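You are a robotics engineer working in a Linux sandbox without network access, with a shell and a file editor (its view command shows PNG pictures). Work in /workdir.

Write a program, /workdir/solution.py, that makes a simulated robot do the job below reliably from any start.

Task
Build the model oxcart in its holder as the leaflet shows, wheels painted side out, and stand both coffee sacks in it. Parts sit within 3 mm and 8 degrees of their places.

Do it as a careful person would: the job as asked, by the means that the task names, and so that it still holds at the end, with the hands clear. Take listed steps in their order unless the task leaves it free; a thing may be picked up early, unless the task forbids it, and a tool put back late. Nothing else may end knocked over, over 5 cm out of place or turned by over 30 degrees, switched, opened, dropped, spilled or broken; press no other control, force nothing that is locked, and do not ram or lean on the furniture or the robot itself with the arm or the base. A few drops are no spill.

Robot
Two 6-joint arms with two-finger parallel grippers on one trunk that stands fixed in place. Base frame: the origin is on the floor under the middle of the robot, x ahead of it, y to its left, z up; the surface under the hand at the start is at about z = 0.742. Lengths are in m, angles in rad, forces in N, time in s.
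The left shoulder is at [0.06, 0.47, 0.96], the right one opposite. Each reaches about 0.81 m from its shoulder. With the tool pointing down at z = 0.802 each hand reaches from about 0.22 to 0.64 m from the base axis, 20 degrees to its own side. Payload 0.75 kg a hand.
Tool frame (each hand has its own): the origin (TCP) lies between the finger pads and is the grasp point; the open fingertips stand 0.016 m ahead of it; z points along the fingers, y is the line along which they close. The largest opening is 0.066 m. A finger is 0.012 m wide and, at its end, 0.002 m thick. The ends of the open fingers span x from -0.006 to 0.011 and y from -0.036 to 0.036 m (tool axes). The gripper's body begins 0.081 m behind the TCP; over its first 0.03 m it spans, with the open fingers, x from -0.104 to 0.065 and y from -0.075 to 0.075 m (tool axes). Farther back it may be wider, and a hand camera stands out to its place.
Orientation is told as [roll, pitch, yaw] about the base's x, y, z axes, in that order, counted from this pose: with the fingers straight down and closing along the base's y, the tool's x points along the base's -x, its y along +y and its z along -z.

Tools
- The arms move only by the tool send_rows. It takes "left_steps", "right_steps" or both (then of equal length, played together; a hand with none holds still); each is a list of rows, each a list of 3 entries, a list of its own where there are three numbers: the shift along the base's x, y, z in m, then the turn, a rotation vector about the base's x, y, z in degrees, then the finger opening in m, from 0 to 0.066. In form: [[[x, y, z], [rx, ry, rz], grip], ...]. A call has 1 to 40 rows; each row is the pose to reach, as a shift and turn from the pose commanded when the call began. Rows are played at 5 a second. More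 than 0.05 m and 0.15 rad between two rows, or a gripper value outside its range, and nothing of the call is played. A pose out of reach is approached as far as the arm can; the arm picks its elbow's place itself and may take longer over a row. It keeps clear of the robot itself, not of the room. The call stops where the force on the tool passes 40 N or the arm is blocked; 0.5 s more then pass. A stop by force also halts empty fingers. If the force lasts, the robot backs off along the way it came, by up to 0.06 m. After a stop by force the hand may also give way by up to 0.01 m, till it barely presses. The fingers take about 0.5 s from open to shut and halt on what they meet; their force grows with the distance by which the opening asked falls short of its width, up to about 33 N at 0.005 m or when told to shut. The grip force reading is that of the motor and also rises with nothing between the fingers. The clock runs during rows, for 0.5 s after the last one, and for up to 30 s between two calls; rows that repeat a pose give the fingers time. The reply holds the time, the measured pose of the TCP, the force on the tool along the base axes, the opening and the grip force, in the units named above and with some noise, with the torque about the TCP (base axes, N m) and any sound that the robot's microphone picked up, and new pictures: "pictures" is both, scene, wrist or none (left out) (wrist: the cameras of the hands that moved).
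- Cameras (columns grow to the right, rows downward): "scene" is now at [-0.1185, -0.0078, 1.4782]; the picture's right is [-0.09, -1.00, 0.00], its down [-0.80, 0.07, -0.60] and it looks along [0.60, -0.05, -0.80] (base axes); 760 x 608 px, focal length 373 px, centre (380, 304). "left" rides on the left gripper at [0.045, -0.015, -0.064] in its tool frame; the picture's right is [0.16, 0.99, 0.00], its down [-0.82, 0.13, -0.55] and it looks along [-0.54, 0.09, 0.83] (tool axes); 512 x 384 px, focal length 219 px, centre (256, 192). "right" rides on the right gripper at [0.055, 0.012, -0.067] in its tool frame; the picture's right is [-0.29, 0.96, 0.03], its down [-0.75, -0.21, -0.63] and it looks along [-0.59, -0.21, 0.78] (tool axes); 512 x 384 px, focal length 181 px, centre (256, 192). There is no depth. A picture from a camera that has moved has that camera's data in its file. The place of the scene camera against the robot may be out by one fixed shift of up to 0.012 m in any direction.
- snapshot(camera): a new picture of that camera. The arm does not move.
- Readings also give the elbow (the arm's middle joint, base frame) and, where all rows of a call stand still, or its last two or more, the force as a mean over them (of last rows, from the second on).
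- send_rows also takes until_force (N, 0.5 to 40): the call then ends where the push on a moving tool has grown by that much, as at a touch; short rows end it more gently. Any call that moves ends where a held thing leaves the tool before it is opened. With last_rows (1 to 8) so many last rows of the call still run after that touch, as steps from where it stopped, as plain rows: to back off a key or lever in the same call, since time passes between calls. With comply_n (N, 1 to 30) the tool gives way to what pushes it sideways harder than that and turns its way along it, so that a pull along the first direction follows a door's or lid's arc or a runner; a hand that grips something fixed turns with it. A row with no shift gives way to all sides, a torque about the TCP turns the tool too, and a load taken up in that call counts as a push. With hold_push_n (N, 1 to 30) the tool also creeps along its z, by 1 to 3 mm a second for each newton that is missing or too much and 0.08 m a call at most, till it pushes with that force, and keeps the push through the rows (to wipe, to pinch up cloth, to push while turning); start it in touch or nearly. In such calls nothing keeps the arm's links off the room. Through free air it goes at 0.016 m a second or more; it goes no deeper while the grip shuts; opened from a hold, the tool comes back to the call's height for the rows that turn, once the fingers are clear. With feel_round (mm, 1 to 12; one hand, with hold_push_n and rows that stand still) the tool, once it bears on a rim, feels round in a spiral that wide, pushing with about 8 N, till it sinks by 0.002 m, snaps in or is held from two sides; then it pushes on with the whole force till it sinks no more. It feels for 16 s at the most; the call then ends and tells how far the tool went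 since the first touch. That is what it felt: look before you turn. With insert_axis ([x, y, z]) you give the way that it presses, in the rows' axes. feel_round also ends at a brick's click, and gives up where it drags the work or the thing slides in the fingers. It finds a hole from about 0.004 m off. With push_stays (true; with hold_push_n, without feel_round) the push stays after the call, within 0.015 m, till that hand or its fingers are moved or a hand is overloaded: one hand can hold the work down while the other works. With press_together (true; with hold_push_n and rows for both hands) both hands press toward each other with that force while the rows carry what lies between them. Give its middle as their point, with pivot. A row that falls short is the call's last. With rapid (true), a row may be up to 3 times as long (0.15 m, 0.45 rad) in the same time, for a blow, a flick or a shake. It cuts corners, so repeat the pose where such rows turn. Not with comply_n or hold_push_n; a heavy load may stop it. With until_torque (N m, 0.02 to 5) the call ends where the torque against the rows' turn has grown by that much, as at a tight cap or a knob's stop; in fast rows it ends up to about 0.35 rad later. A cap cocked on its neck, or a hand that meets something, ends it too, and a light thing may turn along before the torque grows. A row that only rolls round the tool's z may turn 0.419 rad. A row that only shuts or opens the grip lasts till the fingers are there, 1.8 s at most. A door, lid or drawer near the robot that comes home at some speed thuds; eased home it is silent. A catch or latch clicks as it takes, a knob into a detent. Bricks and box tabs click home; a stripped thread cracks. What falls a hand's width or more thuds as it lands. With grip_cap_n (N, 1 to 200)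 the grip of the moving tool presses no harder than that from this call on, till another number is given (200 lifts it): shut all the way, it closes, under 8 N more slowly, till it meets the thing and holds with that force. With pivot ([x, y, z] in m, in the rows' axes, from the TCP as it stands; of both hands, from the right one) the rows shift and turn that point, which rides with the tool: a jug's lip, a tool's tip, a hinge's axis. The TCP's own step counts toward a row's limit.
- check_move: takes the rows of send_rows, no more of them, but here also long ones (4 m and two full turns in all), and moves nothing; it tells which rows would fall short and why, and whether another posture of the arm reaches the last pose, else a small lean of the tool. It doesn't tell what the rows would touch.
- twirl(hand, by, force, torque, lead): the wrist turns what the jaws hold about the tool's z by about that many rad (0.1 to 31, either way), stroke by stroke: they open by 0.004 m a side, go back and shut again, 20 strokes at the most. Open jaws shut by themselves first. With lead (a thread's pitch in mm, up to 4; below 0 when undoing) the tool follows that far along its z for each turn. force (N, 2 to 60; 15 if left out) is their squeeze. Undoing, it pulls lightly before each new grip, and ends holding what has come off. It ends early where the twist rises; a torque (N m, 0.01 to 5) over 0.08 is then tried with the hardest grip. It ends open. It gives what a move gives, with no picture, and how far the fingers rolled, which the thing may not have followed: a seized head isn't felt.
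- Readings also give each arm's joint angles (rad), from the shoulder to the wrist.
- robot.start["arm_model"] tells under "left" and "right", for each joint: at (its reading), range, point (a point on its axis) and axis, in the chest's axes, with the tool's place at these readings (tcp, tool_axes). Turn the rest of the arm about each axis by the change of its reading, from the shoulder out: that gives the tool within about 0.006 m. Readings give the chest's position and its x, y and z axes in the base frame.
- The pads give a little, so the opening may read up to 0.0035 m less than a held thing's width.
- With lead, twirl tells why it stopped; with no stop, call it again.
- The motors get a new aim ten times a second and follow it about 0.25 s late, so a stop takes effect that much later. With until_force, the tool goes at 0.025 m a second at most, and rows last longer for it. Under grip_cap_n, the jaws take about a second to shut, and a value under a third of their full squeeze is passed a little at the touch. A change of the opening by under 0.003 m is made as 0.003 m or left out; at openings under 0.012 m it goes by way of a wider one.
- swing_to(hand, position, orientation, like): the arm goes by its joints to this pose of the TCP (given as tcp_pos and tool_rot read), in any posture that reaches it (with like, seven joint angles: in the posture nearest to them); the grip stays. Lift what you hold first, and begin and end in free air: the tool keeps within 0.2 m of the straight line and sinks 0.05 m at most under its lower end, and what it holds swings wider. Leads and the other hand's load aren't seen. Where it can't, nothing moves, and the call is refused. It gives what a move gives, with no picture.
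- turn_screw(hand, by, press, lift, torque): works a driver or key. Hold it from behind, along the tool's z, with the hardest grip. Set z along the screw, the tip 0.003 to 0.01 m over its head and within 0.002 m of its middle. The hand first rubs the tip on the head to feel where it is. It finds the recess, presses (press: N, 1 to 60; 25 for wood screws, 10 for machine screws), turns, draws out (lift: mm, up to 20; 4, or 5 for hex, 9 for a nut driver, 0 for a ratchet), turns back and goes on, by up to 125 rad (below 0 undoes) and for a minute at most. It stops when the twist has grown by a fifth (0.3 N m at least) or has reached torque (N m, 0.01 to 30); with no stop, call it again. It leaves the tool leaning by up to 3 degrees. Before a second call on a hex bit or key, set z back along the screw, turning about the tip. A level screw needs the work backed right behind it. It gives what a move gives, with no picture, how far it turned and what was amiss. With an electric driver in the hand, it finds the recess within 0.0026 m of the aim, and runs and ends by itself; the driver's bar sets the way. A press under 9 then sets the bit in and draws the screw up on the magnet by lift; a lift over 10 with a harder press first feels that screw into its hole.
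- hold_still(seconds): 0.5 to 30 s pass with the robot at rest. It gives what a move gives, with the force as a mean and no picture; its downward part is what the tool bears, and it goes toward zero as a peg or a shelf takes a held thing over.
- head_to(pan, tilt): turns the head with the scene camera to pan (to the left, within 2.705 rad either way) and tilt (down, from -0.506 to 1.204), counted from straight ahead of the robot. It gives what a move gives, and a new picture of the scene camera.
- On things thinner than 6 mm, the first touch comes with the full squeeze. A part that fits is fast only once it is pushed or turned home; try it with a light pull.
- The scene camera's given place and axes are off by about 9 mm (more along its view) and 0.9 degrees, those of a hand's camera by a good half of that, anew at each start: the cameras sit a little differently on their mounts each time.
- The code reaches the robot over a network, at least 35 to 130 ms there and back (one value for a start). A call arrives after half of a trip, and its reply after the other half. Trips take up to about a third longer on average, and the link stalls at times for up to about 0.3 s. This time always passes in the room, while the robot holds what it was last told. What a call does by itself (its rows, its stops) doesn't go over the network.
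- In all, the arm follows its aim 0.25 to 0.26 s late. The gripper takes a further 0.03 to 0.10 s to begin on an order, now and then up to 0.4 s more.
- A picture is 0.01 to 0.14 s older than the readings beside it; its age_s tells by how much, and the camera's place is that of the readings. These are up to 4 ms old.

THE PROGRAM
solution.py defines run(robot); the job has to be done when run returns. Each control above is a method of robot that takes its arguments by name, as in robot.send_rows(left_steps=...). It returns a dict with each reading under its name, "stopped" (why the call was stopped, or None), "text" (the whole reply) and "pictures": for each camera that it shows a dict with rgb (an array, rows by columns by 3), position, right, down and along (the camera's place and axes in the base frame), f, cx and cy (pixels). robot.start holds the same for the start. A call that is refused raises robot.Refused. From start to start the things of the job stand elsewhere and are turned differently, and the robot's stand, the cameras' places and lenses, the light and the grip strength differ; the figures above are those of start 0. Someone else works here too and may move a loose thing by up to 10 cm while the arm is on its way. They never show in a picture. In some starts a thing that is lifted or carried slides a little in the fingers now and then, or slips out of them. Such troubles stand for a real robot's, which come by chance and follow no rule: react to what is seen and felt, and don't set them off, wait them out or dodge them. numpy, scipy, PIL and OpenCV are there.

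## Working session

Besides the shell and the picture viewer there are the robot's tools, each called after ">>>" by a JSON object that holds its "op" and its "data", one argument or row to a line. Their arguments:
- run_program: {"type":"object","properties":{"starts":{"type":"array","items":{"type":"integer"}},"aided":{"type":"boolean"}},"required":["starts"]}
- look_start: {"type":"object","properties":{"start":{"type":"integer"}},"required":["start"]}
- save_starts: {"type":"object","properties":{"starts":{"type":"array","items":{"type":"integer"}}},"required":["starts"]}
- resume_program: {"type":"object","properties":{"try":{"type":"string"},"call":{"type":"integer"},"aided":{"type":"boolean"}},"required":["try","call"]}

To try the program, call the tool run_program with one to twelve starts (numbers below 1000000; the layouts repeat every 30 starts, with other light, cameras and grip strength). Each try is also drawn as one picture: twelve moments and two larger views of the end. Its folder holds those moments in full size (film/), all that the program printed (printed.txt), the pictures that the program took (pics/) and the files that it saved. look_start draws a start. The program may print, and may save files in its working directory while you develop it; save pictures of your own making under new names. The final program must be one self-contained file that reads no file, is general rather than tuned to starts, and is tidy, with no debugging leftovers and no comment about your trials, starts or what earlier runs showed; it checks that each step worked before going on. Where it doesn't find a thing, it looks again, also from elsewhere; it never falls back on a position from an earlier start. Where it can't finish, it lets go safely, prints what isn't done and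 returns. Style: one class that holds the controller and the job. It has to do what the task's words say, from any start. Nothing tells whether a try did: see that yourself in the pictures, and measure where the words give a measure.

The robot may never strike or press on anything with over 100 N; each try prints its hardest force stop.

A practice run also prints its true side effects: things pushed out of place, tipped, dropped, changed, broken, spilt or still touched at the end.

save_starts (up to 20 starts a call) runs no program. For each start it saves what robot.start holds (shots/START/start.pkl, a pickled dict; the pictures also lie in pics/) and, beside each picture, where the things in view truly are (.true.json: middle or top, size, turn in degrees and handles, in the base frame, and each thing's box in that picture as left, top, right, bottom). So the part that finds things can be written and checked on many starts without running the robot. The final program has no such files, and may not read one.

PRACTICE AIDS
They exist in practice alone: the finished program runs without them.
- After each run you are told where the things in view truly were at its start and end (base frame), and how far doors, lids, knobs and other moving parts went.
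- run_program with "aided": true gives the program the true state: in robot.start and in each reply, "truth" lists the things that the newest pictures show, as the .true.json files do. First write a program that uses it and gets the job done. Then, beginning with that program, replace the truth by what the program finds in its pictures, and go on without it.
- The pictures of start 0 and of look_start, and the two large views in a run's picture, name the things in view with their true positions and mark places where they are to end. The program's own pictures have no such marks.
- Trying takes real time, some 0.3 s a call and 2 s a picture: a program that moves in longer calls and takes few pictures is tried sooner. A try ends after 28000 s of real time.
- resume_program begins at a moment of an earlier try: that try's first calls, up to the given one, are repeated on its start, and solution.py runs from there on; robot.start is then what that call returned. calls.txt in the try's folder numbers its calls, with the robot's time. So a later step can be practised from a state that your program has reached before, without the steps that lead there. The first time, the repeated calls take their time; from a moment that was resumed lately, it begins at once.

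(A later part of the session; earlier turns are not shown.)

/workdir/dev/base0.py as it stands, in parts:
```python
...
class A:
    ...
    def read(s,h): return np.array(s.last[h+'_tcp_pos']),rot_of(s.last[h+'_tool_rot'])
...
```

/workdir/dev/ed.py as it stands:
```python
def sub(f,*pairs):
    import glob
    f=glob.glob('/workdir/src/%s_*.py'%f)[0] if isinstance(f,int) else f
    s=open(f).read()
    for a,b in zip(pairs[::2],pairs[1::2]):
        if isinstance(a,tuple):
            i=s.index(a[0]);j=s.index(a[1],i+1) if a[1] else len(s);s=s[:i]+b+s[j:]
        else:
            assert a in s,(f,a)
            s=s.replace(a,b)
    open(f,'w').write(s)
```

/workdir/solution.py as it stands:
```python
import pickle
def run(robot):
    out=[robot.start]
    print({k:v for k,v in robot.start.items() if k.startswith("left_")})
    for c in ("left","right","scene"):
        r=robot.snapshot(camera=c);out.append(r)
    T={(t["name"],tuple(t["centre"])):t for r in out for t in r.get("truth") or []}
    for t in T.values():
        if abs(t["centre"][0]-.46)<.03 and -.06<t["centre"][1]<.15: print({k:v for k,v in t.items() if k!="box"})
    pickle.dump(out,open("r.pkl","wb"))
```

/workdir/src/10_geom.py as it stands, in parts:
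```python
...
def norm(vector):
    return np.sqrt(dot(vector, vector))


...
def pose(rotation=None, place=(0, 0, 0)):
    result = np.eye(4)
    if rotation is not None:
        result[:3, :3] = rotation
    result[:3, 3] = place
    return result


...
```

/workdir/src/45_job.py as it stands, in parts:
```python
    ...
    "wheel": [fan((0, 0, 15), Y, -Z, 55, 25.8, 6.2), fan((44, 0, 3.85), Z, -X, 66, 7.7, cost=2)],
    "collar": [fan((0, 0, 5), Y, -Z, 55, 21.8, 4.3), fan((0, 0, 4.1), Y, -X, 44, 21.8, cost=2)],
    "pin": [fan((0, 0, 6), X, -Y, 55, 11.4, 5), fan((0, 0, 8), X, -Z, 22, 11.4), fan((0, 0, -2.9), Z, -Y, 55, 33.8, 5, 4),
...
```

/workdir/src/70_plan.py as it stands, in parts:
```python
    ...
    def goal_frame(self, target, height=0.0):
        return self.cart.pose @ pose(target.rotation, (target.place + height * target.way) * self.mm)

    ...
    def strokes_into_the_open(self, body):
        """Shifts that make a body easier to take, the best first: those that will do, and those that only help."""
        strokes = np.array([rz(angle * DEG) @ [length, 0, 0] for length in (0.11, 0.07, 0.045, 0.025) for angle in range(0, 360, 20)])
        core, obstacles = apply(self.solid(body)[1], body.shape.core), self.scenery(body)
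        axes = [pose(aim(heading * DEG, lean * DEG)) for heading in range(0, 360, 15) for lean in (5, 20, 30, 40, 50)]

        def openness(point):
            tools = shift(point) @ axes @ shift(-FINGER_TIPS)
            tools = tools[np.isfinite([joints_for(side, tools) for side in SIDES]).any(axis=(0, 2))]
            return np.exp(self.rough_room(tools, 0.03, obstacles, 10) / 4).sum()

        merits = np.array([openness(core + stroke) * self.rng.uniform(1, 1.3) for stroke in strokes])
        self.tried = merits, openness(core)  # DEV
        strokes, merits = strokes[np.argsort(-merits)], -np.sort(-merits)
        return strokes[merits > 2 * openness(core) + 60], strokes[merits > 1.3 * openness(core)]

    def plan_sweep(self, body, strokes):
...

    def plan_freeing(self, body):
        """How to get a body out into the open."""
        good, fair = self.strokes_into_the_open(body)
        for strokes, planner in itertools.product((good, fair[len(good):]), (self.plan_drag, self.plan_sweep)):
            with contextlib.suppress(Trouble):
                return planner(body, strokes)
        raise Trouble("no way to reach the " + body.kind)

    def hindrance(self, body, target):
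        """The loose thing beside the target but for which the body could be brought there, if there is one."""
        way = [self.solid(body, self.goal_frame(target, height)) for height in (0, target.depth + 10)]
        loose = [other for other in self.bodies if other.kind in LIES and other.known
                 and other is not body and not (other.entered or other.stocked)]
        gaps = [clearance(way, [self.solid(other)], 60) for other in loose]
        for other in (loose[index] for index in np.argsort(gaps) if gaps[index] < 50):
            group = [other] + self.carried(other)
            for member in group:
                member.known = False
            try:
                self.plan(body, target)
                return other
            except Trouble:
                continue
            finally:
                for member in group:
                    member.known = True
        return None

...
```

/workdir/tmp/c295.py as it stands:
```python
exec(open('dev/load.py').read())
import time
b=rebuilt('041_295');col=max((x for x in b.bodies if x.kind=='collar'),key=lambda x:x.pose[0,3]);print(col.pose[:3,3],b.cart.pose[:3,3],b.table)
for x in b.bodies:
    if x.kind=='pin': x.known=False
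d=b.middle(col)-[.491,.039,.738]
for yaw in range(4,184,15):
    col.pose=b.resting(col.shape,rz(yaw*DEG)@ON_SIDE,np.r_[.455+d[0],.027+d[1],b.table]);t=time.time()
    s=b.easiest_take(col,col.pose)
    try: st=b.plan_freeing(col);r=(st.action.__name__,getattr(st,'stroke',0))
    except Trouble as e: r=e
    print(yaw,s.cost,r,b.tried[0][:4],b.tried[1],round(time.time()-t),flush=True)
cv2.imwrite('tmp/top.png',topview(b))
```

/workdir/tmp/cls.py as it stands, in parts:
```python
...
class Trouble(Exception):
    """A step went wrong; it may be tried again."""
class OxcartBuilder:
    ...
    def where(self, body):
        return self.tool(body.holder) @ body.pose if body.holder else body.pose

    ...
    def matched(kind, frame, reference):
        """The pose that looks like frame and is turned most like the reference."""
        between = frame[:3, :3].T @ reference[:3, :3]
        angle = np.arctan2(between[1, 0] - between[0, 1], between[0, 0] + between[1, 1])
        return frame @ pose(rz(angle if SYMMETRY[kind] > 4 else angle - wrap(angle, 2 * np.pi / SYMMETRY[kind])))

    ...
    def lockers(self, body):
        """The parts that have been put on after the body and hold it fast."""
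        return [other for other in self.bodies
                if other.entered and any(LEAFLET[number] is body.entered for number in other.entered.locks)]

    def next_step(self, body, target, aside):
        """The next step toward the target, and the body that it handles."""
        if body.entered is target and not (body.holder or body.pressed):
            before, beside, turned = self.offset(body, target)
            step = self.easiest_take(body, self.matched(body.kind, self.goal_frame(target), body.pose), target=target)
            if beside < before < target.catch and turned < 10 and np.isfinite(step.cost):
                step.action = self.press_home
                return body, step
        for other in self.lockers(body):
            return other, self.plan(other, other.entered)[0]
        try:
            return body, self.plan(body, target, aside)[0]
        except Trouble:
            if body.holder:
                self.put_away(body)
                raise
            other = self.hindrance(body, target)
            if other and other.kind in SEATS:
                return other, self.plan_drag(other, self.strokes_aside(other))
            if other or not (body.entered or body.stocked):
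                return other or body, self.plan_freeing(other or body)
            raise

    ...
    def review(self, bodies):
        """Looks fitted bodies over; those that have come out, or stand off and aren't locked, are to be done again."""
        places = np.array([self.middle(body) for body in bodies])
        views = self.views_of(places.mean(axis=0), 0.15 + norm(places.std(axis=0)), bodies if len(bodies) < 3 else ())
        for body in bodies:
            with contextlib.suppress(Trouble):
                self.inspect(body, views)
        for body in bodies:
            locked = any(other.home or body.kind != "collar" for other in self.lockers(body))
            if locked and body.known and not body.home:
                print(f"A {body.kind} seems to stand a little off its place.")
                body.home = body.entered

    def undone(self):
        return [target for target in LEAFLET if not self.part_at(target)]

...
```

```bash
cd /workdir && python - <<'EOF'
import numpy as np
R=np.random.default_rng(0);N=200000
bias=R.normal(size=(N,2))*np.where(R.random((N,1))<.12,1.4,.45)
def sim(f):
    alive=np.ones(N,bool);o=[]
    for m in range(12):
        alive&=np.linalg.norm(bias+f(m)+R.normal(size=(N,2))*.55,axis=1)>1.3;o.append(alive.mean())
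    return np.round(np.array(o)*100,1)
print(sim(lambda m:R.normal(size=(N,2))*np.clip(.25*(m-1),0,1.1)))
for k,c in((.5,1.6),(.5,2),(.7,1.8),(.9,1.8),(.7,2.2)): print(k,c,sim(lambda m:np.array([np.cos(2.4*m),np.sin(2.4*m)])*np.clip(k*(m-1),0,c)))
EOF
python - <<'EOF'
exec(open('/workdir/dev/ed.py').read())
sub(45,'''fan((0, 0, 4.1), Y, -X, 44, 21.8, cost=2)],''','''fan((0, 0, 4.1), Y, -X, 44, 21.8, cost=2),
               fan((5, 0, 4.1), Z, -X, 0, 8.2, cost=4),
               *(fan((3, 0, 4.1), rx(k * skew * DEG) @ Z, -X, 55, width, cost=4 + skew / 10)
                 for skew, width in ((22, 12), (45, 13.5)) for k in (1, -1))],''')
sub(70,'''        """Shifts that make a body easier to take, the best first: those that will do, and those that only help."""''',
'''        """Shifts by how open they leave a body, the best first: those that will do, that help, and that only stir it."""''',
'''        return strokes[merits > 2 * openness(core) + 60], strokes[merits > 1.3 * openness(core)]
''','''        return np.split(strokes, np.searchsorted(-merits, -openness(core) * np.array([2, 1.3, 0.3]) - [60, 0, 0]))[:3]
''',
('    def plan_freeing','    def hindrance'),'''    def plan_freeing(self, body, at_any_rate):
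        """How to get a body out into the open, or at any rate into another pose."""
        choices = self.strokes_into_the_open(body)[:2 + at_any_rate]
        for strokes, planner in itertools.product(choices, (self.plan_drag, self.plan_sweep)):
            with contextlib.suppress(Trouble):
                return planner(body, strokes)
        raise Trouble("no way to reach the " + body.kind)

''')
sub(70,'"""Shifts by how open they leave a body, the best first: those that will do, that help, and that only stir it."""','"""Shifts by how open they leave a body: those that will do, those that help, and those that only stir it."""')
sub(80,'self.plan_freeing(other or body)','self.plan_freeing(other or body, body.setbacks > 0)',
'''            if beside < before < target.catch and turned < 10 and np.isfinite(step.cost):''',
'''            short = before < target.catch and beside < (before if target.way[2] else target.leeway)
            if short and turned < 10 and np.isfinite(step.cost):''',
('''        for body in bodies:
            locked = any(''','    def undone'),'''        for body in [body for body in bodies if body.known and not body.home]:
            if self.lockers(body) and body.kind != "collar":
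                print(f"A {body.kind} seems to stand a little off its place.")
                body.home, body.pose = body.entered, self.matched(body.kind, self.goal_frame(body.entered), body.pose)
                for other in self.lockers(body):
                    other.home = None if other.kind == "collar" and not other.pressed else other.home

''',
'''        """Looks fitted bodies over; those that have come out, or stand off and aren't locked, are to be done again."""''',
'''        """Looks fitted bodies over; those that have come out, or stand off and aren't locked, are to be done again.

        A wheel that has crept outward is to be pushed back with its collar.
        """''')
EOF
sed -i 's/b.plan_freeing(col)/b.plan_freeing(col,True)/; s/print(yaw,s.cost,r,.*/print(yaw,round(s.cost,1),pl,r,round(time.time()-t),flush=True)/; s/^    s=b.easiest_take(col,col.pose)/&\n    try: pl=[(x.action.__name__,x.arm.side[0],round(x.width*1e3)) for x in b.plan(col,LEAFLET[2],True)],round(time.time()-t)\n    except Trouble: pl=None/; s/range(4,184,15)/list(range(4,184,15))[int(sys.argv[1])::2]/' tmp/c295.py
export OPENBLAS_NUM_THREADS=1; (python tmp/c295.py 0 > tmp/a.txt 2>&1 &  python tmp/c295.py 1 > tmp/b.txt 2>&1; wait); sort -n tmp/a.txt tmp/b.txt; sed -n 165,252p src/70_plan.py
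```

```text
[24.7 11.3  7.9  6.4  5.5  4.8  4.3  3.8  3.4  3.1  2.9  2.6]
0.5 1.6 [24.9 11.3  7.9  6.2  5.   4.1  3.4  2.9  2.5  2.2  2.   1.8]
0.5 2 [24.9 11.4  7.9  6.2  4.9  4.1  3.4  2.8  2.3  2.   1.7  1.5]
0.7 1.8 [24.7 11.4  8.2  6.3  5.   4.2  3.4  2.8  2.4  2.   1.8  1.6]
0.9 1.8 [24.8 11.4  8.3  6.6  5.3  4.4  3.4  2.9  2.5  2.1  1.8  1.6]
0.7 2.2 [24.8 11.3  8.1  6.3  5.1  4.3  3.5  2.9  2.5  2.   1.7  1.5]
[0.49 0.04 0.73] [0.46 0.1  0.81] 0.7342450793137535
[0.49 0.04 0.73] [0.46 0.1  0.81] 0.7342450793137535
4 2.6 ([('pick', 'r', 21), ('lay_down', 'r', 21), ('pick', 'l', 21), ('fit_in', 'l', 21)], 6) ('drag', array([ 0.01, -0.04,  0.  ])) 48
19 2.9 ([('pick', 'r', 21), ('lay_down', 'r', 21), ('pick', 'l', 21), ('fit_in', 'l', 21)], 5) ('drag', array([ 0.01, -0.04,  0.  ])) 48
34 8.1 ([('pick', 'r', 8), ('lay_down', 'r', 8), ('pick', 'l', 21), ('fit_in', 'l', 21)], 24) ('drag', array([ 0.01, -0.04,  0.  ])) 70
49 inf ([('pick', 'r', 12), ('lay_down', 'r', 12), ('pick', 'l', 21), ('fit_in', 'l', 21)], 40) ('drag', array([ 0.01, -0.04,  0.  ])) 83
64 inf ([('pick', 'r', 13), ('lay_down', 'r', 13), ('pick', 'l', 21), ('fit_in', 'l', 21)], 39) ('drag', array([-0.  , -0.02,  0.  ])) 71
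79 inf None ('drag', array([ 0.01, -0.04,  0.  ])) 54
94 inf None ('drag', array([ 0.  , -0.02,  0.  ])) 67
109 4.5 ([('pick', 'r', 21), ('lay_down', 'r', 21), ('pick', 'l', 21), ('fit_in', 'l', 21)], 23) ('drag', array([ 0.  , -0.02,  0.  ])) 71
124 inf ([('pick', 'r', 13), ('lay_down', 'r', 13), ('pick', 'l', 21), ('fit_in', 'l', 21)], 50) ('drag', array([ 0.01, -0.04,  0.  ])) 92
139 inf None ('drag', array([ 0.01, -0.04,  0.  ])) 58
154 2.6 ([('pick', 'r', 21), ('lay_down', 'r', 21), ('pick', 'l', 21), ('fit_in', 'l', 21)], 25) ('drag', array([ 0.04, -0.06,  0.  ])) 72
169 3.2 ([('pick', 'r', 21), ('lay_down', 'r', 21), ('pick', 'l', 21), ('fit_in', 'l', 21)], 34) ('drag', array([ 0.  , -0.02,  0.  ])) 73
    def choices(self, body, target):
        """All that may be done with the body on its way to the target."""
        grips = self.grips(body)
        lay = self.rest_options(body, grips)
        turned = self.symmetries(body.kind)[:, None] @ grips.tools
        facing = dot(grips.tools[:, None, None, :3, 2], turned[..., :3, 2])
        apart = norm((grips.tools[:, None, None] - turned) @ [*FINGER_TIPS, 1])
        passing = np.where((facing < 0.35) & (apart > 0.02), 7 + 2 * np.maximum(facing + 0.4, 0) + grips.costs, np.inf)
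        passing[..., grips.slop > 0] = np.inf
        retaking = self.taking_cost(lay) + np.where(grips.slop[lay.grip] > 0, np.inf, 6)
        take = Record(**{**vars(lay), "cost": retaking, "steps": {}})
        fit = self.options(body, grips, [self.goal_frame(target, drop) for drop in target.drops],
                           np.array(target.drops) / 8, care=2.5)
        return Record(grips=grips, lay=lay, take=take, fit=fit, passing=np.array([passing, passing]), meetings={})

    @staticmethod
    def taking_cost(options):
        """A camera that hangs below the fingers sees little of what they are to take."""
        return options.cost + 1.5 * np.maximum(-options.tool[:, 2, 0], 0)

    @staticmethod
    def prospects(choices):
        """The cost still to come for each hand and grip, and for each place of rest, by the number of new grips."""
        lay, take, fit = choices.lay, choices.take, choices.fit
        holds, rests = [np.full((2, len(choices.grips.tools)), np.inf)], []
        np.minimum.at(holds[0], (fit.side, fit.grip), fit.cost)
        for _ in range(REGRIPS):
            rests.append(np.full(lay.stations, np.inf))
            np.minimum.at(rests[-1], take.station, take.cost + holds[-1][take.side, take.grip])
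            hold = np.minimum(holds[-1], (choices.passing + holds[-1][::-1, None, None]).min(axis=(2, 3)))
            np.minimum.at(hold.ravel(), lay.side * hold.shape[1] + lay.grip, lay.cost + rests[-1][lay.station])
            holds.append(hold)
        return holds, rests

    def plan(self, body, target, aside=False):
        """The cheapest clear chain of steps that takes the body to the target, by way of the table if aside."""
        choices = self.choices(body, target)
        grips, lay, take, fit = choices.grips, choices.lay, choices.take, choices.fit
        first = self.options(body, grips, [self.where(body)])
        first.cost = self.taking_cost(first)
        near, later = self.scenery(body), self.scenery(body) + self.ghosts()

        def choose(options, costs, *details):
            index = costs.argmin() if len(costs) else None
            if index is None or not np.isfinite(costs[index]):
                raise Trouble("no way to bring the " + body.kind)
            if index not in options.steps:
                options.steps[index] = self.station(body, grips, options, index, *details)
                options.cost[index] += options.steps[index].cost
                surprises.append(options.steps[index].cost)
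            chain.append(options.steps[index])
            return options.side[index], options.grip[index], options.station[index]

        for tries in range(1500):
            (holds, rests), chain, surprises = self.prospects(choices), [], [0.0]
            if aside:
                holds[-1][:] = np.inf
                np.minimum.at(holds[-1], (lay.side, lay.grip), lay.cost + rests[-1][lay.station])
            if body.holder:
                side, grip = SIDES.index(body.holder.side), len(grips.tools) - 1
            else:
                side, grip, _ = choose(first, first.cost + holds[-1][first.side, first.grip], near, body.entered, True)
            for left in range(REGRIPS - 1, -2, -1):
                if np.isinf(sum(surprises)):
                    break
                fitting = np.where((fit.side == side) & (fit.grip == grip), fit.cost, np.inf)
                forced = aside and left == REGRIPS - 1
                if left < 0 or not forced and holds[0][side, grip] <= holds[left + 1][side, grip]:
                    choose(fit, fitting, near, target)
                    break
                laying = np.where((lay.side == side) & (lay.grip == grip), lay.cost + rests[left][lay.station], np.inf)
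                passing = choices.passing[side, grip] + holds[left][1 - side]
                if forced or laying.min(initial=np.inf) <= passing.min():
                    spot = choose(lay, laying, near)[2]
                    taking = np.where(take.station == spot, take.cost + holds[left][take.side, take.grip], np.inf)
                    side, grip, _ = choose(take, taking, later if aside else near, None, True)
                else:
                    key = (side, grip, *np.unravel_index(passing.argmin(), passing.shape))
                    if key not in choices.meetings:
                        choices.meetings[key] = self.meeting(body, grips, *key)
                        choices.passing[key] += choices.meetings[key].cost
                        surprises.append(choices.meetings[key].cost)
                    chain.append(choices.meetings[key])
                    side, grip = 1 - side, key[3]
            if sum(surprises) <= 0.3 + 0.02 * tries:
                self.tries = tries  # DEV
                return chain
        raise Trouble("no way to bring the " + body.kind)
```

```bash
cd /workdir && ls && wc -l src/* && cat dev/mk.sh && cat src/75_act*
```

```text
dev
old
pics
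runs
shots
solution.py
src
src_bak1
src_bak2
src_bak3
src_bak4
src_bak5
src_bak6
src_bak7
start0
tmp
    99 src/10_geom.py
   125 src/20_solids.py
    88 src/25_models.py
   251 src/30_vision.py
    66 src/40_kin.py
    98 src/45_job.py
   283 src/50_class.py
   296 src/60_see.py
   211 src/65_find.py
   418 src/70_plan.py
   389 src/75_act.py
   186 src/80_work.py
     3 src/90_run.py
  2513 total
#!/bin/sh
cd /workdir
if [ -z "$1" ]; then cat src/*.py | grep -v '# DEV$' > solution.py; else cat src/*.py dev/debug.py dev/t_$1.py > solution.py; fi
python -c "import ast;ast.parse(open('solution.py').read())"

    # ------------------------------------------------------------ handling parts

    @staticmethod
    def matched(kind, frame, reference):
        """The pose that looks like frame and is turned most like the reference."""
        between = frame[:3, :3].T @ reference[:3, :3]
        angle = np.arctan2(between[1, 0] - between[0, 1], between[0, 0] + between[1, 1])
        return frame @ pose(rz(angle if SYMMETRY[kind] > 4 else angle - wrap(angle, 2 * np.pi / SYMMETRY[kind])))

    def offset(self, body, target):
        """How far in mm the body's leading end is before its place and beside its way, and its turn in degrees."""
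        frame = self.where(body)
        wanted = self.matched(body.kind, self.goal_frame(target), frame)
        tip = target.tip * self.mm
        miss = (apply(frame, tip) - apply(wanted, tip)) @ self.cart.pose[:3, :3] / self.mm
        return miss @ target.way, norm(np.cross(miss, target.way)), norm(twist_between(wanted, frame)[3:]) / DEG

    def detach(self, arm):
        body = arm.held
        body.pose, body.holder, arm.held = self.where(body), None, None

    def withdraw(self, arm, shifts):
        tool = self.tool(arm)
        self.glide(arm, *(shift(way) @ tool for way in shifts), pace=0.008, free=False)

    def grasp(self, body, step):
        """Shuts the fingers on the body, looking at it on the way in."""
        arm, giver, first, views = step.arm, body.holder, body.pose, []
        grip = inverse(step.frame) @ step.tool
        doubt = HELD if giver else IN_BLOCK if body.stocked and body.kind == "post" else LYING

        def wanted(share):
            return shift(share * step.empty[0]) @ self.matched(body.kind, self.where(body), step.frame) @ grip

        if not giver:
            self.make_way(arm)
        self.set_grip(arm, step.opening)
        if arm.gap < step.opening / 2:
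            raise Trouble("the fingers don't open")
        self.travel(arm, joints_for(arm.side, shift(step.empty[0]) @ step.tool))
        for share in (0.45, 0, 0):
            views += [self.snap(side) for side in (SIDES if giver else [arm.side])]
            if body.stocked:
                body.pose = first
            if not self.look(body, views, doubt):
                body.known = bool(giver)
                raise Trouble(f"the {body.kind} isn't where it was")
            if body.kind == "pin" and len(views) == 2 and not (giver or body.entered):
                frame = self.examine(body, views, LYING).frame
                if frame[:, 2] @ body.pose[:, 2] < 0:
                    body.pose = frame
                    raise Trouble("the pin lies the other way round")
            if body.stocked:
                body.pose = pose(rz(bearing(body.pose[:, 0])), apply(body.pose, 0.015 * Z)) @ shift(-0.015 * Z)
            if norm((self.tool(arm) - wanted(share)) @ [*FINGER_TIPS, 1]) > 1.3 * MM:
                self.reach(arm, wanted(share), 1.2 + 4 * share)
        arm.width = step.width
        self.set_grip(arm, 0)
        least = 0.008 if body.kind == "yoke" else max(step.width - 0.007, 0.0006)
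        if not least < arm.gap < step.width + 0.004:
            self.set_grip(arm, step.opening)
            self.withdraw(arm, step.empty)
            raise Trouble(f"the fingers missed the {body.kind}")
        arm.width = min(step.width, arm.gap + 0.002)
        planned = inverse(wanted(0)) @ self.where(body)
        slip = twist_between(planned, inverse(self.tool(arm)) @ self.where(body)) * [1, 0, 1, 0, 1, 0]
        body.pose, body.holder, body.stocked, arm.held = nudged(planned, slip), arm, None, body

    def pick(self, body, step):
        """Takes the body from where it lies or from the other hand."""
        arm, giver, stand = step.arm, body.holder, body.stocked
        self.grasp(body, step)
        if giver:
            giver.held = None
            self.set_grip(giver, giver.width + 0.01)
            self.withdraw(giver, [-0.04 * self.tool(giver)[:3, 2]])
        elif stand:
            self.draw_out(body, stand, step)
        else:
            self.withdraw(arm, step.loaded)
            body.entered = body.home = None
        self.find_in_hand(body, [self.snap(side) for side in (SIDES if giver else [arm.side])])

    def has_risen(self, stand, arm, motion):
        """Whether the stand has made the arm's motion, too; in doubt the other hand looks as well."""
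        resting, views, watcher = stand.pose, [self.snap(arm.side), self.snap("scene")], self.arms[OTHER[arm.side]]
        for closely in (False, True):
            if closely:
                with contextlib.suppress(Trouble):
                    self.peer(watcher, self.middle(stand), 20, 60, 0.25, margin=40, subjects=[stand])
                    views.append(self.snap(watcher.side))
            scores = []
            for stand.pose in (motion @ resting, resting):
                scores.append(self.fit(views, [(stand, LET_GO)])[0].score)
            self.tried = scores  # DEV
            if abs(scores[0] - scores[1]) > 0.1:
                break
        return scores[0] > scores[1]

    def draw_out(self, body, stand, step):
        """Lifts a body from its stand; if that comes along, it is set down again and the body is worked loose."""
        arm, foot = step.arm, shift(self.where(body)[:3, 3])
        start = self.tool(arm)
        for sway in (3, 5, 0):
            self.glide(arm, shift(step.loaded[0]) @ start, pace=0.005, free=False)
            if not self.has_risen(stand, arm, self.tool(arm) @ inverse(start)):
                return
            tilts = [pose(turn(rz(k * QUARTER) @ X * sway * DEG), 0.0008 * k * UP) for k in range(20 * bool(sway))]
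            self.glide(arm, start, *(foot @ tilt @ inverse(foot) @ start for tilt in tilts), pace=0.003, free=False)
        self.let_go(step)
        body.stocked, body.known = stand, False
        raise Trouble(f"the {body.kind} sticks in the {stand.kind}")

    def find_in_hand(self, body, views, guides=()):
        """Finds how the body sits in the fingers, which may have squared it up or let it pivot."""
        first, results = body.pose, []
        swings = [np.zeros(3)] + [share * np.arccos(abs(axis[1])) * unit(np.cross(axis * axis[1], Y))
                                  for axis in first[:3, :3].T if 0.4 < abs(axis[1]) < 0.99 for share in (0.5, 1)]

        def merit(result):
            misfit = sum(abs(clearance([finger], [self.solid(body, result.frame)], 6))
                         for finger in fingers_at(np.eye(4), body.holder.gap + 0.001))
            result.misfit = misfit  # DEV
            return (result.backing - 1.5 / np.sqrt(result.count + 1) - 0.03 * max(misfit - 1.5, 0)
                    - 0.15 * abs(twist_between(first, result.frame)[4]))

        for pivots in ((0,), (-15, 15, -30, 30, -50, 50, -70, 70)):
            for pivot, swing in itertools.product(pivots, swings):
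                body.pose = pose(ry(pivot * DEG) @ turn(swing), FINGER_TIPS) @ shift(-FINGER_TIPS) @ first
                results += self.fit(views, [(body, JUST_TAKEN)])
            best = max(results, key=merit)
            if best.score > 0.8:
                break
        self.tried = results  # DEV
        body.pose = best.frame if best.score > 0.5 else first
        return self.look(body, views, HELD, guides)

    def study(self, body, point, scatter, avoid=(), beside=(), guides=()):
        """Finds how the body sits in the fingers with two more views by the other hand, which stays at the last."""
        watcher, views = self.arms[OTHER[body.holder.side]], []
        for turned in (-20, 45):
            self.peer(watcher, point, self.rng.normal(turned, scatter), 55, 0.14, avoid=avoid, margin=self.berth,
                      subjects=[body, *beside, *guides])
            views.append(self.snap(watcher.side))
        if not self.find_in_hand(body, views + [self.snap(body.holder.side)], guides):
            raise Trouble(f"the {body.kind} doesn't show in the hand")

    def drag(self, body, step):
        """Draws a body over the table with the shut fingertips."""
        arm, views = step.arm, []
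        self.make_way(arm)
        for turned in (-30, 30):
            self.peer(arm, self.middle(body), turned, 35, 0.18, subjects=[body, self.cart])
            views.append(self.snap(arm.side))
        if not self.look(body, views, LYING):
            body.known = False
            raise Trouble(f"the {body.kind} isn't where it was")
        arm.width = 0.0
        self.set_grip(arm, 0)
        self.travel(arm, joints_for(arm.side, shift(step.empty[-1]) @ step.tool))
        self.look(body, views + [self.snap(arm.side)], LYING)
        tool = shift((body.pose - step.frame)[:3, 3]) @ step.tool
        self.reach(arm, shift(step.empty[0]) @ tool)
        self.glide(arm, tool, shift(step.stroke) @ tool, pace=0.003, free=False)
        for other in self.bodies:
            if other is body or other.stocked is body:
                other.pose = shift(step.stroke) @ other.pose
        self.withdraw(arm, step.empty)
        self.seek(body)

    def sweep(self, yoke, step):
        """Draws the held yoke's end over the table, and with it the bodies in its way."""
        arm, back = step.arm, unit(step.loaded[0])
        start = (step.target.depth * self.mm + 0.016) * back
        self.make_way(arm)
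        self.travel(arm, joints_for(arm.side, shift(start + 0.025 * UP) @ step.tool, strict=False))
        if not self.look(yoke, [self.snap(arm.side)], HELD):
            raise Trouble("the yoke doesn't show in the hand")
        tool = self.matched(yoke.kind, step.frame, self.where(yoke)) @ inverse(yoke.pose)
        self.reach(arm, shift(start + 0.012 * UP) @ tool)
        self.glide(arm, shift(start) @ tool, tool, pace=0.003, free=False)
        self.withdraw(arm, [0.008 * back, 0.008 * back + 0.03 * UP])
        for body in step.target.swept:
            body.pose = shift(-step.target.depth * self.mm * back) @ body.pose

    def present(self, body, step):
        """Holds the body out for the other hand, which looks it over."""
        self.make_way(body.holder)
        self.travel(body.holder, joints_for(body.holder.side, step.frame @ inverse(body.pose), strict=False))
        self.study(body, self.middle(body), 8)

    def hand_over(self, body, step):
        """Passes the body to the other hand, unless it turns out to sit otherwise than the plan assumed."""
        assumed = body.pose
        self.present(body, step)
        if (norm((inverse(assumed) - inverse(body.pose)) @ [*FINGER_TIPS, 1]) < 0.004
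                and norm(twist_between(assumed, body.pose)[3:]) < 6 * DEG):
            self.pick(body, step)

    def wears_ring(self, arm):
        """Whether something sits round the shut, empty fingers, so that they don't open."""
        if not arm.held and arm.gap < 0.007:
            self.set_grip(arm, 0.014)
        return not arm.held and arm.gap < 0.007

    def pull_off(self, collar, wearer):
        """The other hand holds a collar that has stuck on the fingertips, and these twist themselves out of it."""
        wearer.held, wearer.width = collar, 0.0
        collar.pose, collar.holder, collar.known = shift(FINGER_ENDS - 0.003 * Z), wearer, True
        self.set_grip(wearer, 0)
        grips = self.grips(collar)
        step = min((self.meeting(collar, grips, SIDES.index(wearer.side), -1, 0, grip)
                    for grip in np.argsort(grips.costs[:-1])[:6]), key=lambda meeting: meeting.cost)
        if np.isfinite(step.cost):
            self.present(collar, step)
            self.grasp(collar, step)
            wearer.held, start = None, self.tool(wearer) @ shift(FINGER_ENDS)
            swings = [pose(turn(12 * DEG * (rz(k * QUARTER) @ X + (-1) ** k * Z)), -0.004 * k * Z) for k in range(16)]
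            tools = start @ np.array(swings) @ shift(-FINGER_ENDS)
            with contextlib.suppress(Trouble):
                self.glide(wearer, *tools[np.isfinite(strain(joints_for(wearer.side, tools)))], free=False)
            if not self.wears_ring(wearer):
                return self.find_in_hand(collar, [self.snap(side) for side in SIDES])
            self.relax(wearer)
            self.let_go(step)
            collar.known = False
        raise Trouble("the collar sticks on the fingers")

    def let_go(self, step):
        self.relax(step.arm)
        self.detach(step.arm)
        self.set_grip(step.arm, step.opening)
        self.withdraw(step.arm, step.empty)

    def lay_down(self, body, step):
        arm = step.arm
        self.make_way(arm)
        self.travel(arm, joints_for(arm.side, shift(step.loaded[-1]) @ step.tool))
        if not self.look(body, [self.snap(arm.side)], HELD) and arm.gap < 0.001:
            raise Trouble(f"the {body.kind} has slipped out")
        tool = self.matched(body.kind, step.frame, self.where(body)) @ inverse(body.pose)
        self.glide(arm, *(shift(way) @ tool for way in [*step.loaded[-2::-1], 0.007 * UP]))
        self.glide(arm, shift(-0.003 * UP) @ tool, pace=0.003, free=False)
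        self.let_go(step)

    def guided(self, target, guides):
        """The shift and turn of the way into a place that follow from how its guides stand."""
        mouth = self.goal_frame(target, target.depth)
        nominal, actual = [mouth[:3, 3]], [mouth[:3, 3]]
        if guides:
            frames = [self.matched(guide.kind, self.goal_frame(guide.home), guide.pose) for guide in guides]
            tops = [guide.shape.solids[0][0][:, 2].max() * self.mm * Z for guide in guides]
            nominal = [apply(frame, top) for frame, top in zip(frames, tops)]
            actual = [apply(guide.pose, top) for guide, top in zip(guides, tops)]
        return np.r_[np.mean(actual, axis=0) - np.mean(nominal, axis=0),
                     0, 0, wrap(bearing(actual[-1] - actual[0]) - bearing(nominal[-1] - nominal[0]))]

    def sag(self, target, views):
        """How far in mm the wheel shows the axle to have rocked down under a push from above."""
        wheels = [self.part_at(LEAFLET[number]) for number in target.locks
                  if target.way[2] and LEAFLET[number].kind == "wheel"]
        return sum(apply(wheel.pose - self.fit(views, [(wheel, LET_GO)])[0].frame, 0.04 * Z)[2]
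                   for wheel in wheels) / MM

    def thread(self, body, step, hover):
        """Brings the held body from a height into its place, leg by leg, while the other hand's camera watches."""
        arm, target = step.arm, step.target
        guides = [self.part_at(LEAFLET[number]) for number in target.guides]

        def wanted(height, dither=np.zeros(3)):
            frame = self.matched(body.kind, self.goal_frame(target, height), step.tool @ body.pose)
            frame = frame @ pose(rz(dither[2] / (3 * body.shape.half[0])), dither * [MM, MM, 0])
            share = np.clip(2.4 * height / target.depth - 1.2, 0, 1)
            return nudged(frame, self.guided(target, guides) * share) @ inverse(body.pose)

        def check():
            views = [self.snap(side) for side in SIDES]
            if not self.look(body, views, HELD, guides):
                raise Trouble(f"the {body.kind} doesn't show in the hand")
            return self.sag(target, views)

        def progress(height):
            rocked = check() - level if self.offset(body, target)[0] < height + 4 else 0
            before, beside, _ = self.offset(body, target)
            return before + 2 * max(rocked - 1, 0), beside

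        def advance():
            before, stalls = self.offset(body, target)[0], 0
            while before > step.drop + (2.2 if target.way[2] else 0.3) and stalls < 1 + (before < throat):
                leg = 6.5 + 3 * stalls + 0.15 * (target.depth - before)
                self.glide(arm, wanted(max(before - leg, step.drop - 1.5 - 3 * stalls)), pace=0.004, free=False)
                earlier, (before, beside, _) = before, self.offset(body, target)
                stalls += (earlier - before < 2) + 2 * (beside > 4.5)

        mouth = apply(self.goal_frame(target, min(target.depth + 1, hover)), target.tip * self.mm)
        avoid = [solid for way in (0, step.loaded[-1], step.empty[-1])
                 for solid in arm_solids(arm.side, joints_for(arm.side, shift(way) @ step.tool), step.opening)]
        throat = target.depth - max(6, target.depth / 4.5)
        misses = jams = level = 0
        for attempt in range(12):
            if attempt % 4 == 0:
                self.study(body, mouth, 3 * attempt, avoid + [self.solid(body)], [self.cart], guides)
            if min(np.add(self.hand_room(arm.side, wanted(step.drop), arm.gap, self.scenery()), (3, 0))) < 0:
                raise Trouble(f"the {body.kind} has turned in the fingers")
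            outside, entry = hover > target.depth, max(min(target.depth - 6, hover - 9), step.drop)
            self.glide(arm, wanted(hover), free=outside)
            sag = check()
            level = sag if outside or not attempt else level
            dither = self.rng.normal(size=3) * np.clip(0.25 * (misses - 1), 0, 1.1) * outside
            self.glide(arm, wanted(hover - 3, dither), wanted(entry, dither), pace=0.003, free=False)
            left, aside = progress(target.depth - 6)
            if left < target.depth - 2.5 and aside < max(target.leeway, 2.5):
                advance()
                left, aside = progress(step.drop)
                if left < step.drop + 3.5 and aside < target.leeway + 0.1 * attempt:
                    return
            hover, jams = left + 5, jams + (step.drop + 3.5 < left < target.catch)
            if jams == 2:
                break
            if left > throat + 1:
                hover, misses = target.depth + 6, misses + 1
                self.glide(arm, wanted(target.depth + 3), shift(step.loaded[-1]) @ wanted(step.drop), free=False)
        raise Trouble(f"the {body.kind} doesn't go in")

    def seat(self, body, step, hover):
        """Threads the held body and lets it go; one that is well in is let go even if it hasn't come home."""
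        try:
            self.thread(body, step, hover)
        except Trouble:
            self.find_in_hand(body, [self.snap(side) for side in SIDES])
            before, beside, turned = self.offset(body, step.target)
            if before > step.target.catch or beside > 7 or turned > 12:
                raise
            self.withdraw(step.arm, [0.001 * unit(step.loaded[0])])
        body.entered, self.berth = step.target, BERTH
        self.let_go(step)
        if not self.inspect(body, [self.snap(side) for side in SIDES]):
            raise Trouble(f"the {body.kind} isn't in its place")

    def fit_in(self, body, step):
        self.make_way(step.arm)
        self.travel(step.arm, joints_for(step.arm.side, shift(step.loaded[-1]) @ step.tool))
        body.pressed = False
        self.seat(body, step, step.target.depth + 6)

    def press_home(self, body, step):
        """Grips a body that stands short of its place and pushes it on."""
        body.pressed = True
        self.grasp(body, step)
        self.seat(body, step, self.offset(body, step.target)[0] + 2)

    def inspect(self, body, views):
        """Checks that the body has come home in the place that it has entered; in doubt, again from all round."""
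        target, body.home = body.entered, None
        heights = np.linspace(0, self.offset(body, target)[0], 1 + int(max(self.offset(body, target)[0], 0) / 4))
        for limit in (2.0, 2.6):
            body.pose = self.matched(body.kind, self.goal_frame(target), body.pose)
            views = views or self.views_of(self.middle(body), 0.15, [body, self.cart])
            views, results = self.best_views(views, body), []
            for height in heights:
                body.pose = self.matched(body.kind, self.goal_frame(target, height), body.pose)
                results += self.fit(views, [(body, LET_GO)])
            body.pose = max(results, key=lambda result: result.backing + 0.05 * (result is results[0])).frame
            seen = self.look(body, views, LET_GO)
            before, beside, turned = self.offset(body, target)
            miss = np.hypot(before, beside * min(2 / target.leeway, 1))
            if seen and max(miss, turned / (4.5 if body.kind == "pin" else 2.8)) < limit:
                body.home = target
                return True
            views = None
        body.known = seen
        return False

    def put_away(self, body):
        """Sets a held body down on a free spot as it happens to sit in the fingers."""
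        arm, obstacles = body.holder, self.scenery()
        for spot, lean, heading in itertools.product(self.free_spots(body)[0], (0, 30), range(0, 360, 45)):
            tool = pose(aim(heading * DEG, lean * DEG), spot)
            lowest = min(apply(matrix, shape.corners)[:, 2].min()
                         for shape, matrix in fingers_at(tool, arm.gap + 0.01) + [self.solid(body, tool @ body.pose)])
            tool[2, 3] = self.table - lowest
            if self.way_out(arm.side, tool, arm.gap + 0.01, obstacles, [[0.05 * UP]], 0)[0]:
                self.make_way(arm)
                self.travel(arm, joints_for(arm.side, shift(0.05 * UP) @ tool))
                self.glide(arm, tool, pace=0.004, free=False)
                body.known = False
                return self.let_go(Record(arm=arm, opening=arm.gap + 0.01, empty=[0.05 * UP]))
        raise Trouble(f"nowhere to put the {body.kind}")
```

```bash
cd /workdir && cat src/80_work* src/90_run*
```

```text
    # ------------------------------------------------------------ the job

    def recover(self, step):
        """After a step has gone wrong: backs out of it and finds out what the hands still hold, and how."""
        for arm in self.arms.values():
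            if arm.held:
                self.set_grip(arm, 0)
                if arm.gap < 0.001:
                    arm.held.known = False
                    self.detach(arm)
        if step and step.arm:
            arm, ways = step.arm, step.loaded if step.arm.held and hasattr(step, "loaded") else step.empty
            gone = (self.tool(arm) - step.tool)[:3, 3]
            if gone @ unit(ways[0]) < norm(ways[0]) and norm(gone) < 0.1:
                self.withdraw(arm, np.array(ways) - (gone @ unit(ways[0])) * unit(ways[0]))
        for arm in self.arms.values():
            if arm.held:
                arm.width = arm.gap + 0.001
                self.find_in_hand(arm.held, [self.snap(side) for side in SIDES])

    def lockers(self, body):
        """The parts that have been put on after the body and hold it fast."""
        return [other for other in self.bodies
                if other.entered and any(LEAFLET[number] is body.entered for number in other.entered.locks)]

    def next_step(self, body, target, aside):
        """The next step toward the target, and the body that it handles."""
        if body.entered is target and not (body.holder or body.pressed):
            before, beside, turned = self.offset(body, target)
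            step = self.easiest_take(body, self.matched(body.kind, self.goal_frame(target), body.pose), target=target)
            short = before < target.catch and beside < (before if target.way[2] else target.leeway)
            if short and turned < 10 and np.isfinite(step.cost):
                step.action = self.press_home
                return body, step
        for other in self.lockers(body):
            return other, self.plan(other, other.entered)[0]
        try:
            return body, self.plan(body, target, aside)[0]
        except Trouble:
            if body.holder:
                self.put_away(body)
                raise
            other = self.hindrance(body, target)
            if other and other.kind in SEATS:
                return other, self.plan_drag(other, self.strokes_aside(other))
            if other or not (body.entered or body.stocked):
                return other or body, self.plan_freeing(other or body, body.setbacks > 0)
            raise

    def bring(self, body, target, aside=False):
        """Takes the body to its place, or only aside, one checked step at a time; stops at the third trouble."""
        troubles = 0
        for _ in range(16):
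            step = None
            try:
                for arm in self.arms.values():
                    if arm.held and arm.held is not body:
                        self.put_away(arm.held)
                if not body.known:
                    self.seek(body)
                handled, step = self.next_step(body, target, aside)
                step.action(handled, step)
                if body.home or step.action == (self.lay_down if aside else self.sweep):
                    return True
            except (Trouble, ValueError) as trouble:
                print(f"Setback: {trouble}.")
                self.trouble = trouble  # DEV
                with contextlib.suppress(Trouble):
                    self.recover(step)
                troubles += 1
                body.mishaps += [step.tool] if step and step.arm else []
                if troubles == 3 or target.locks and step and step.action == self.fit_in:
                    break
        return False

    def set_aside(self, body):
        target = next(target for target in LEAFLET if target.kind == body.kind)
        if not self.bring(body, target, aside=True):
            self.bring(body, target, aside=True)

    def rake(self, body, step):
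        """Sweeps a body into the open with the yoke, and lays the yoke down again."""
        done = self.bring(step.yoke, step.target)
        if step.yoke.holder:
            self.set_aside(step.yoke)
        if not done:
            raise Trouble(f"the yoke doesn't get to the {body.kind}")
        for other in step.target.swept:
            other.known = False
        for other in step.target.swept:
            self.seek(other)

    def prepare(self):
        for arm in self.arms.values():
            self.park(arm)
        self.reset_aims()
        self.take_stock(self.calibrate())

    def find_missing(self):
        for body in self.bodies:
            if not (body.known or body.setbacks):
                try:
                    self.seek(body)
                except Trouble:
                    body.setbacks += 1

    def clear_the_site(self):
        """Moves the parts aside that the growing cart would shut in."""
        self.find_missing()
        for body in self.bodies:
            loose = body.kind in ("pin", "collar", "yoke", "sack") and body.known and not body.home
            if loose and self.will_be_shut_in(body):
                self.set_aside(body)

    def review(self, bodies):
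        """Looks fitted bodies over; those that have come out, or stand off and aren't locked, are to be done again.

        A wheel that has crept outward is to be pushed back with its collar.
        """
        places = np.array([self.middle(body) for body in bodies])
        views = self.views_of(places.mean(axis=0), 0.15 + norm(places.std(axis=0)), bodies if len(bodies) < 3 else ())
        for body in bodies:
            with contextlib.suppress(Trouble):
                self.inspect(body, views)
        for body in [body for body in bodies if body.known and not body.home]:
            if self.lockers(body) and body.kind != "collar":
                print(f"A {body.kind} seems to stand a little off its place.")
                body.home, body.pose = body.entered, self.matched(body.kind, self.goal_frame(body.entered), body.pose)
                for other in self.lockers(body):
                    other.home = None if other.kind == "collar" and not other.pressed else other.home

    def undone(self):
        return [target for target in LEAFLET if not self.part_at(target)]

    def regroup(self, body, target):
        """After a part has not come home: makes sure of it and of the parts that it was to join."""
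        body.setbacks += 1
        with contextlib.suppress(Trouble):
            if body.holder and body.setbacks % 3 == 0:
                self.put_away(body)
            if not body.holder:
                self.seek(body)
        with contextlib.suppress(Trouble):
            if target.locks:
                self.review([self.part_at(LEAFLET[number]) for number in target.locks])

    def build(self):
        """Does the leaflet's steps in their order."""
        setbacks = []
        while self.undone() and len(setbacks) < 24:
            self.find_missing()
            target = self.undone()[0]
            body = self.choose_part(target)
            if not self.bring(body, target):
                self.regroup(body, target)
            elif self.undone():
                continue
            else:
                self.review([self.part_at(other) for other in LEAFLET])
            setbacks.append(target)
            if sum(other is target for other in setbacks) == 8 or body.setbacks > 2 and not body.known:
                break

    def finish(self):
        """Lets go of what is held, draws the hands clear and tells what isn't done."""
        for arm in self.arms.values():
            with contextlib.suppress(Trouble):
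                if arm.held:
                    self.put_away(arm.held)
        for arm in self.arms.values():
            with contextlib.suppress(Trouble):
                self.make_way(arm)
        missing = ", ".join(target.kind for target in self.undone())
        print(f"Not done: {missing}." if missing else "The oxcart is built.")

    def work(self):
        try:
            self.prepare()
            self.clear_the_site()
            self.build()
        except (Trouble, ValueError) as trouble:
            print(f"Stopped: {trouble}.")
        finally:
            self.finish()


def run(robot):
    OxcartBuilder(robot).work()
```

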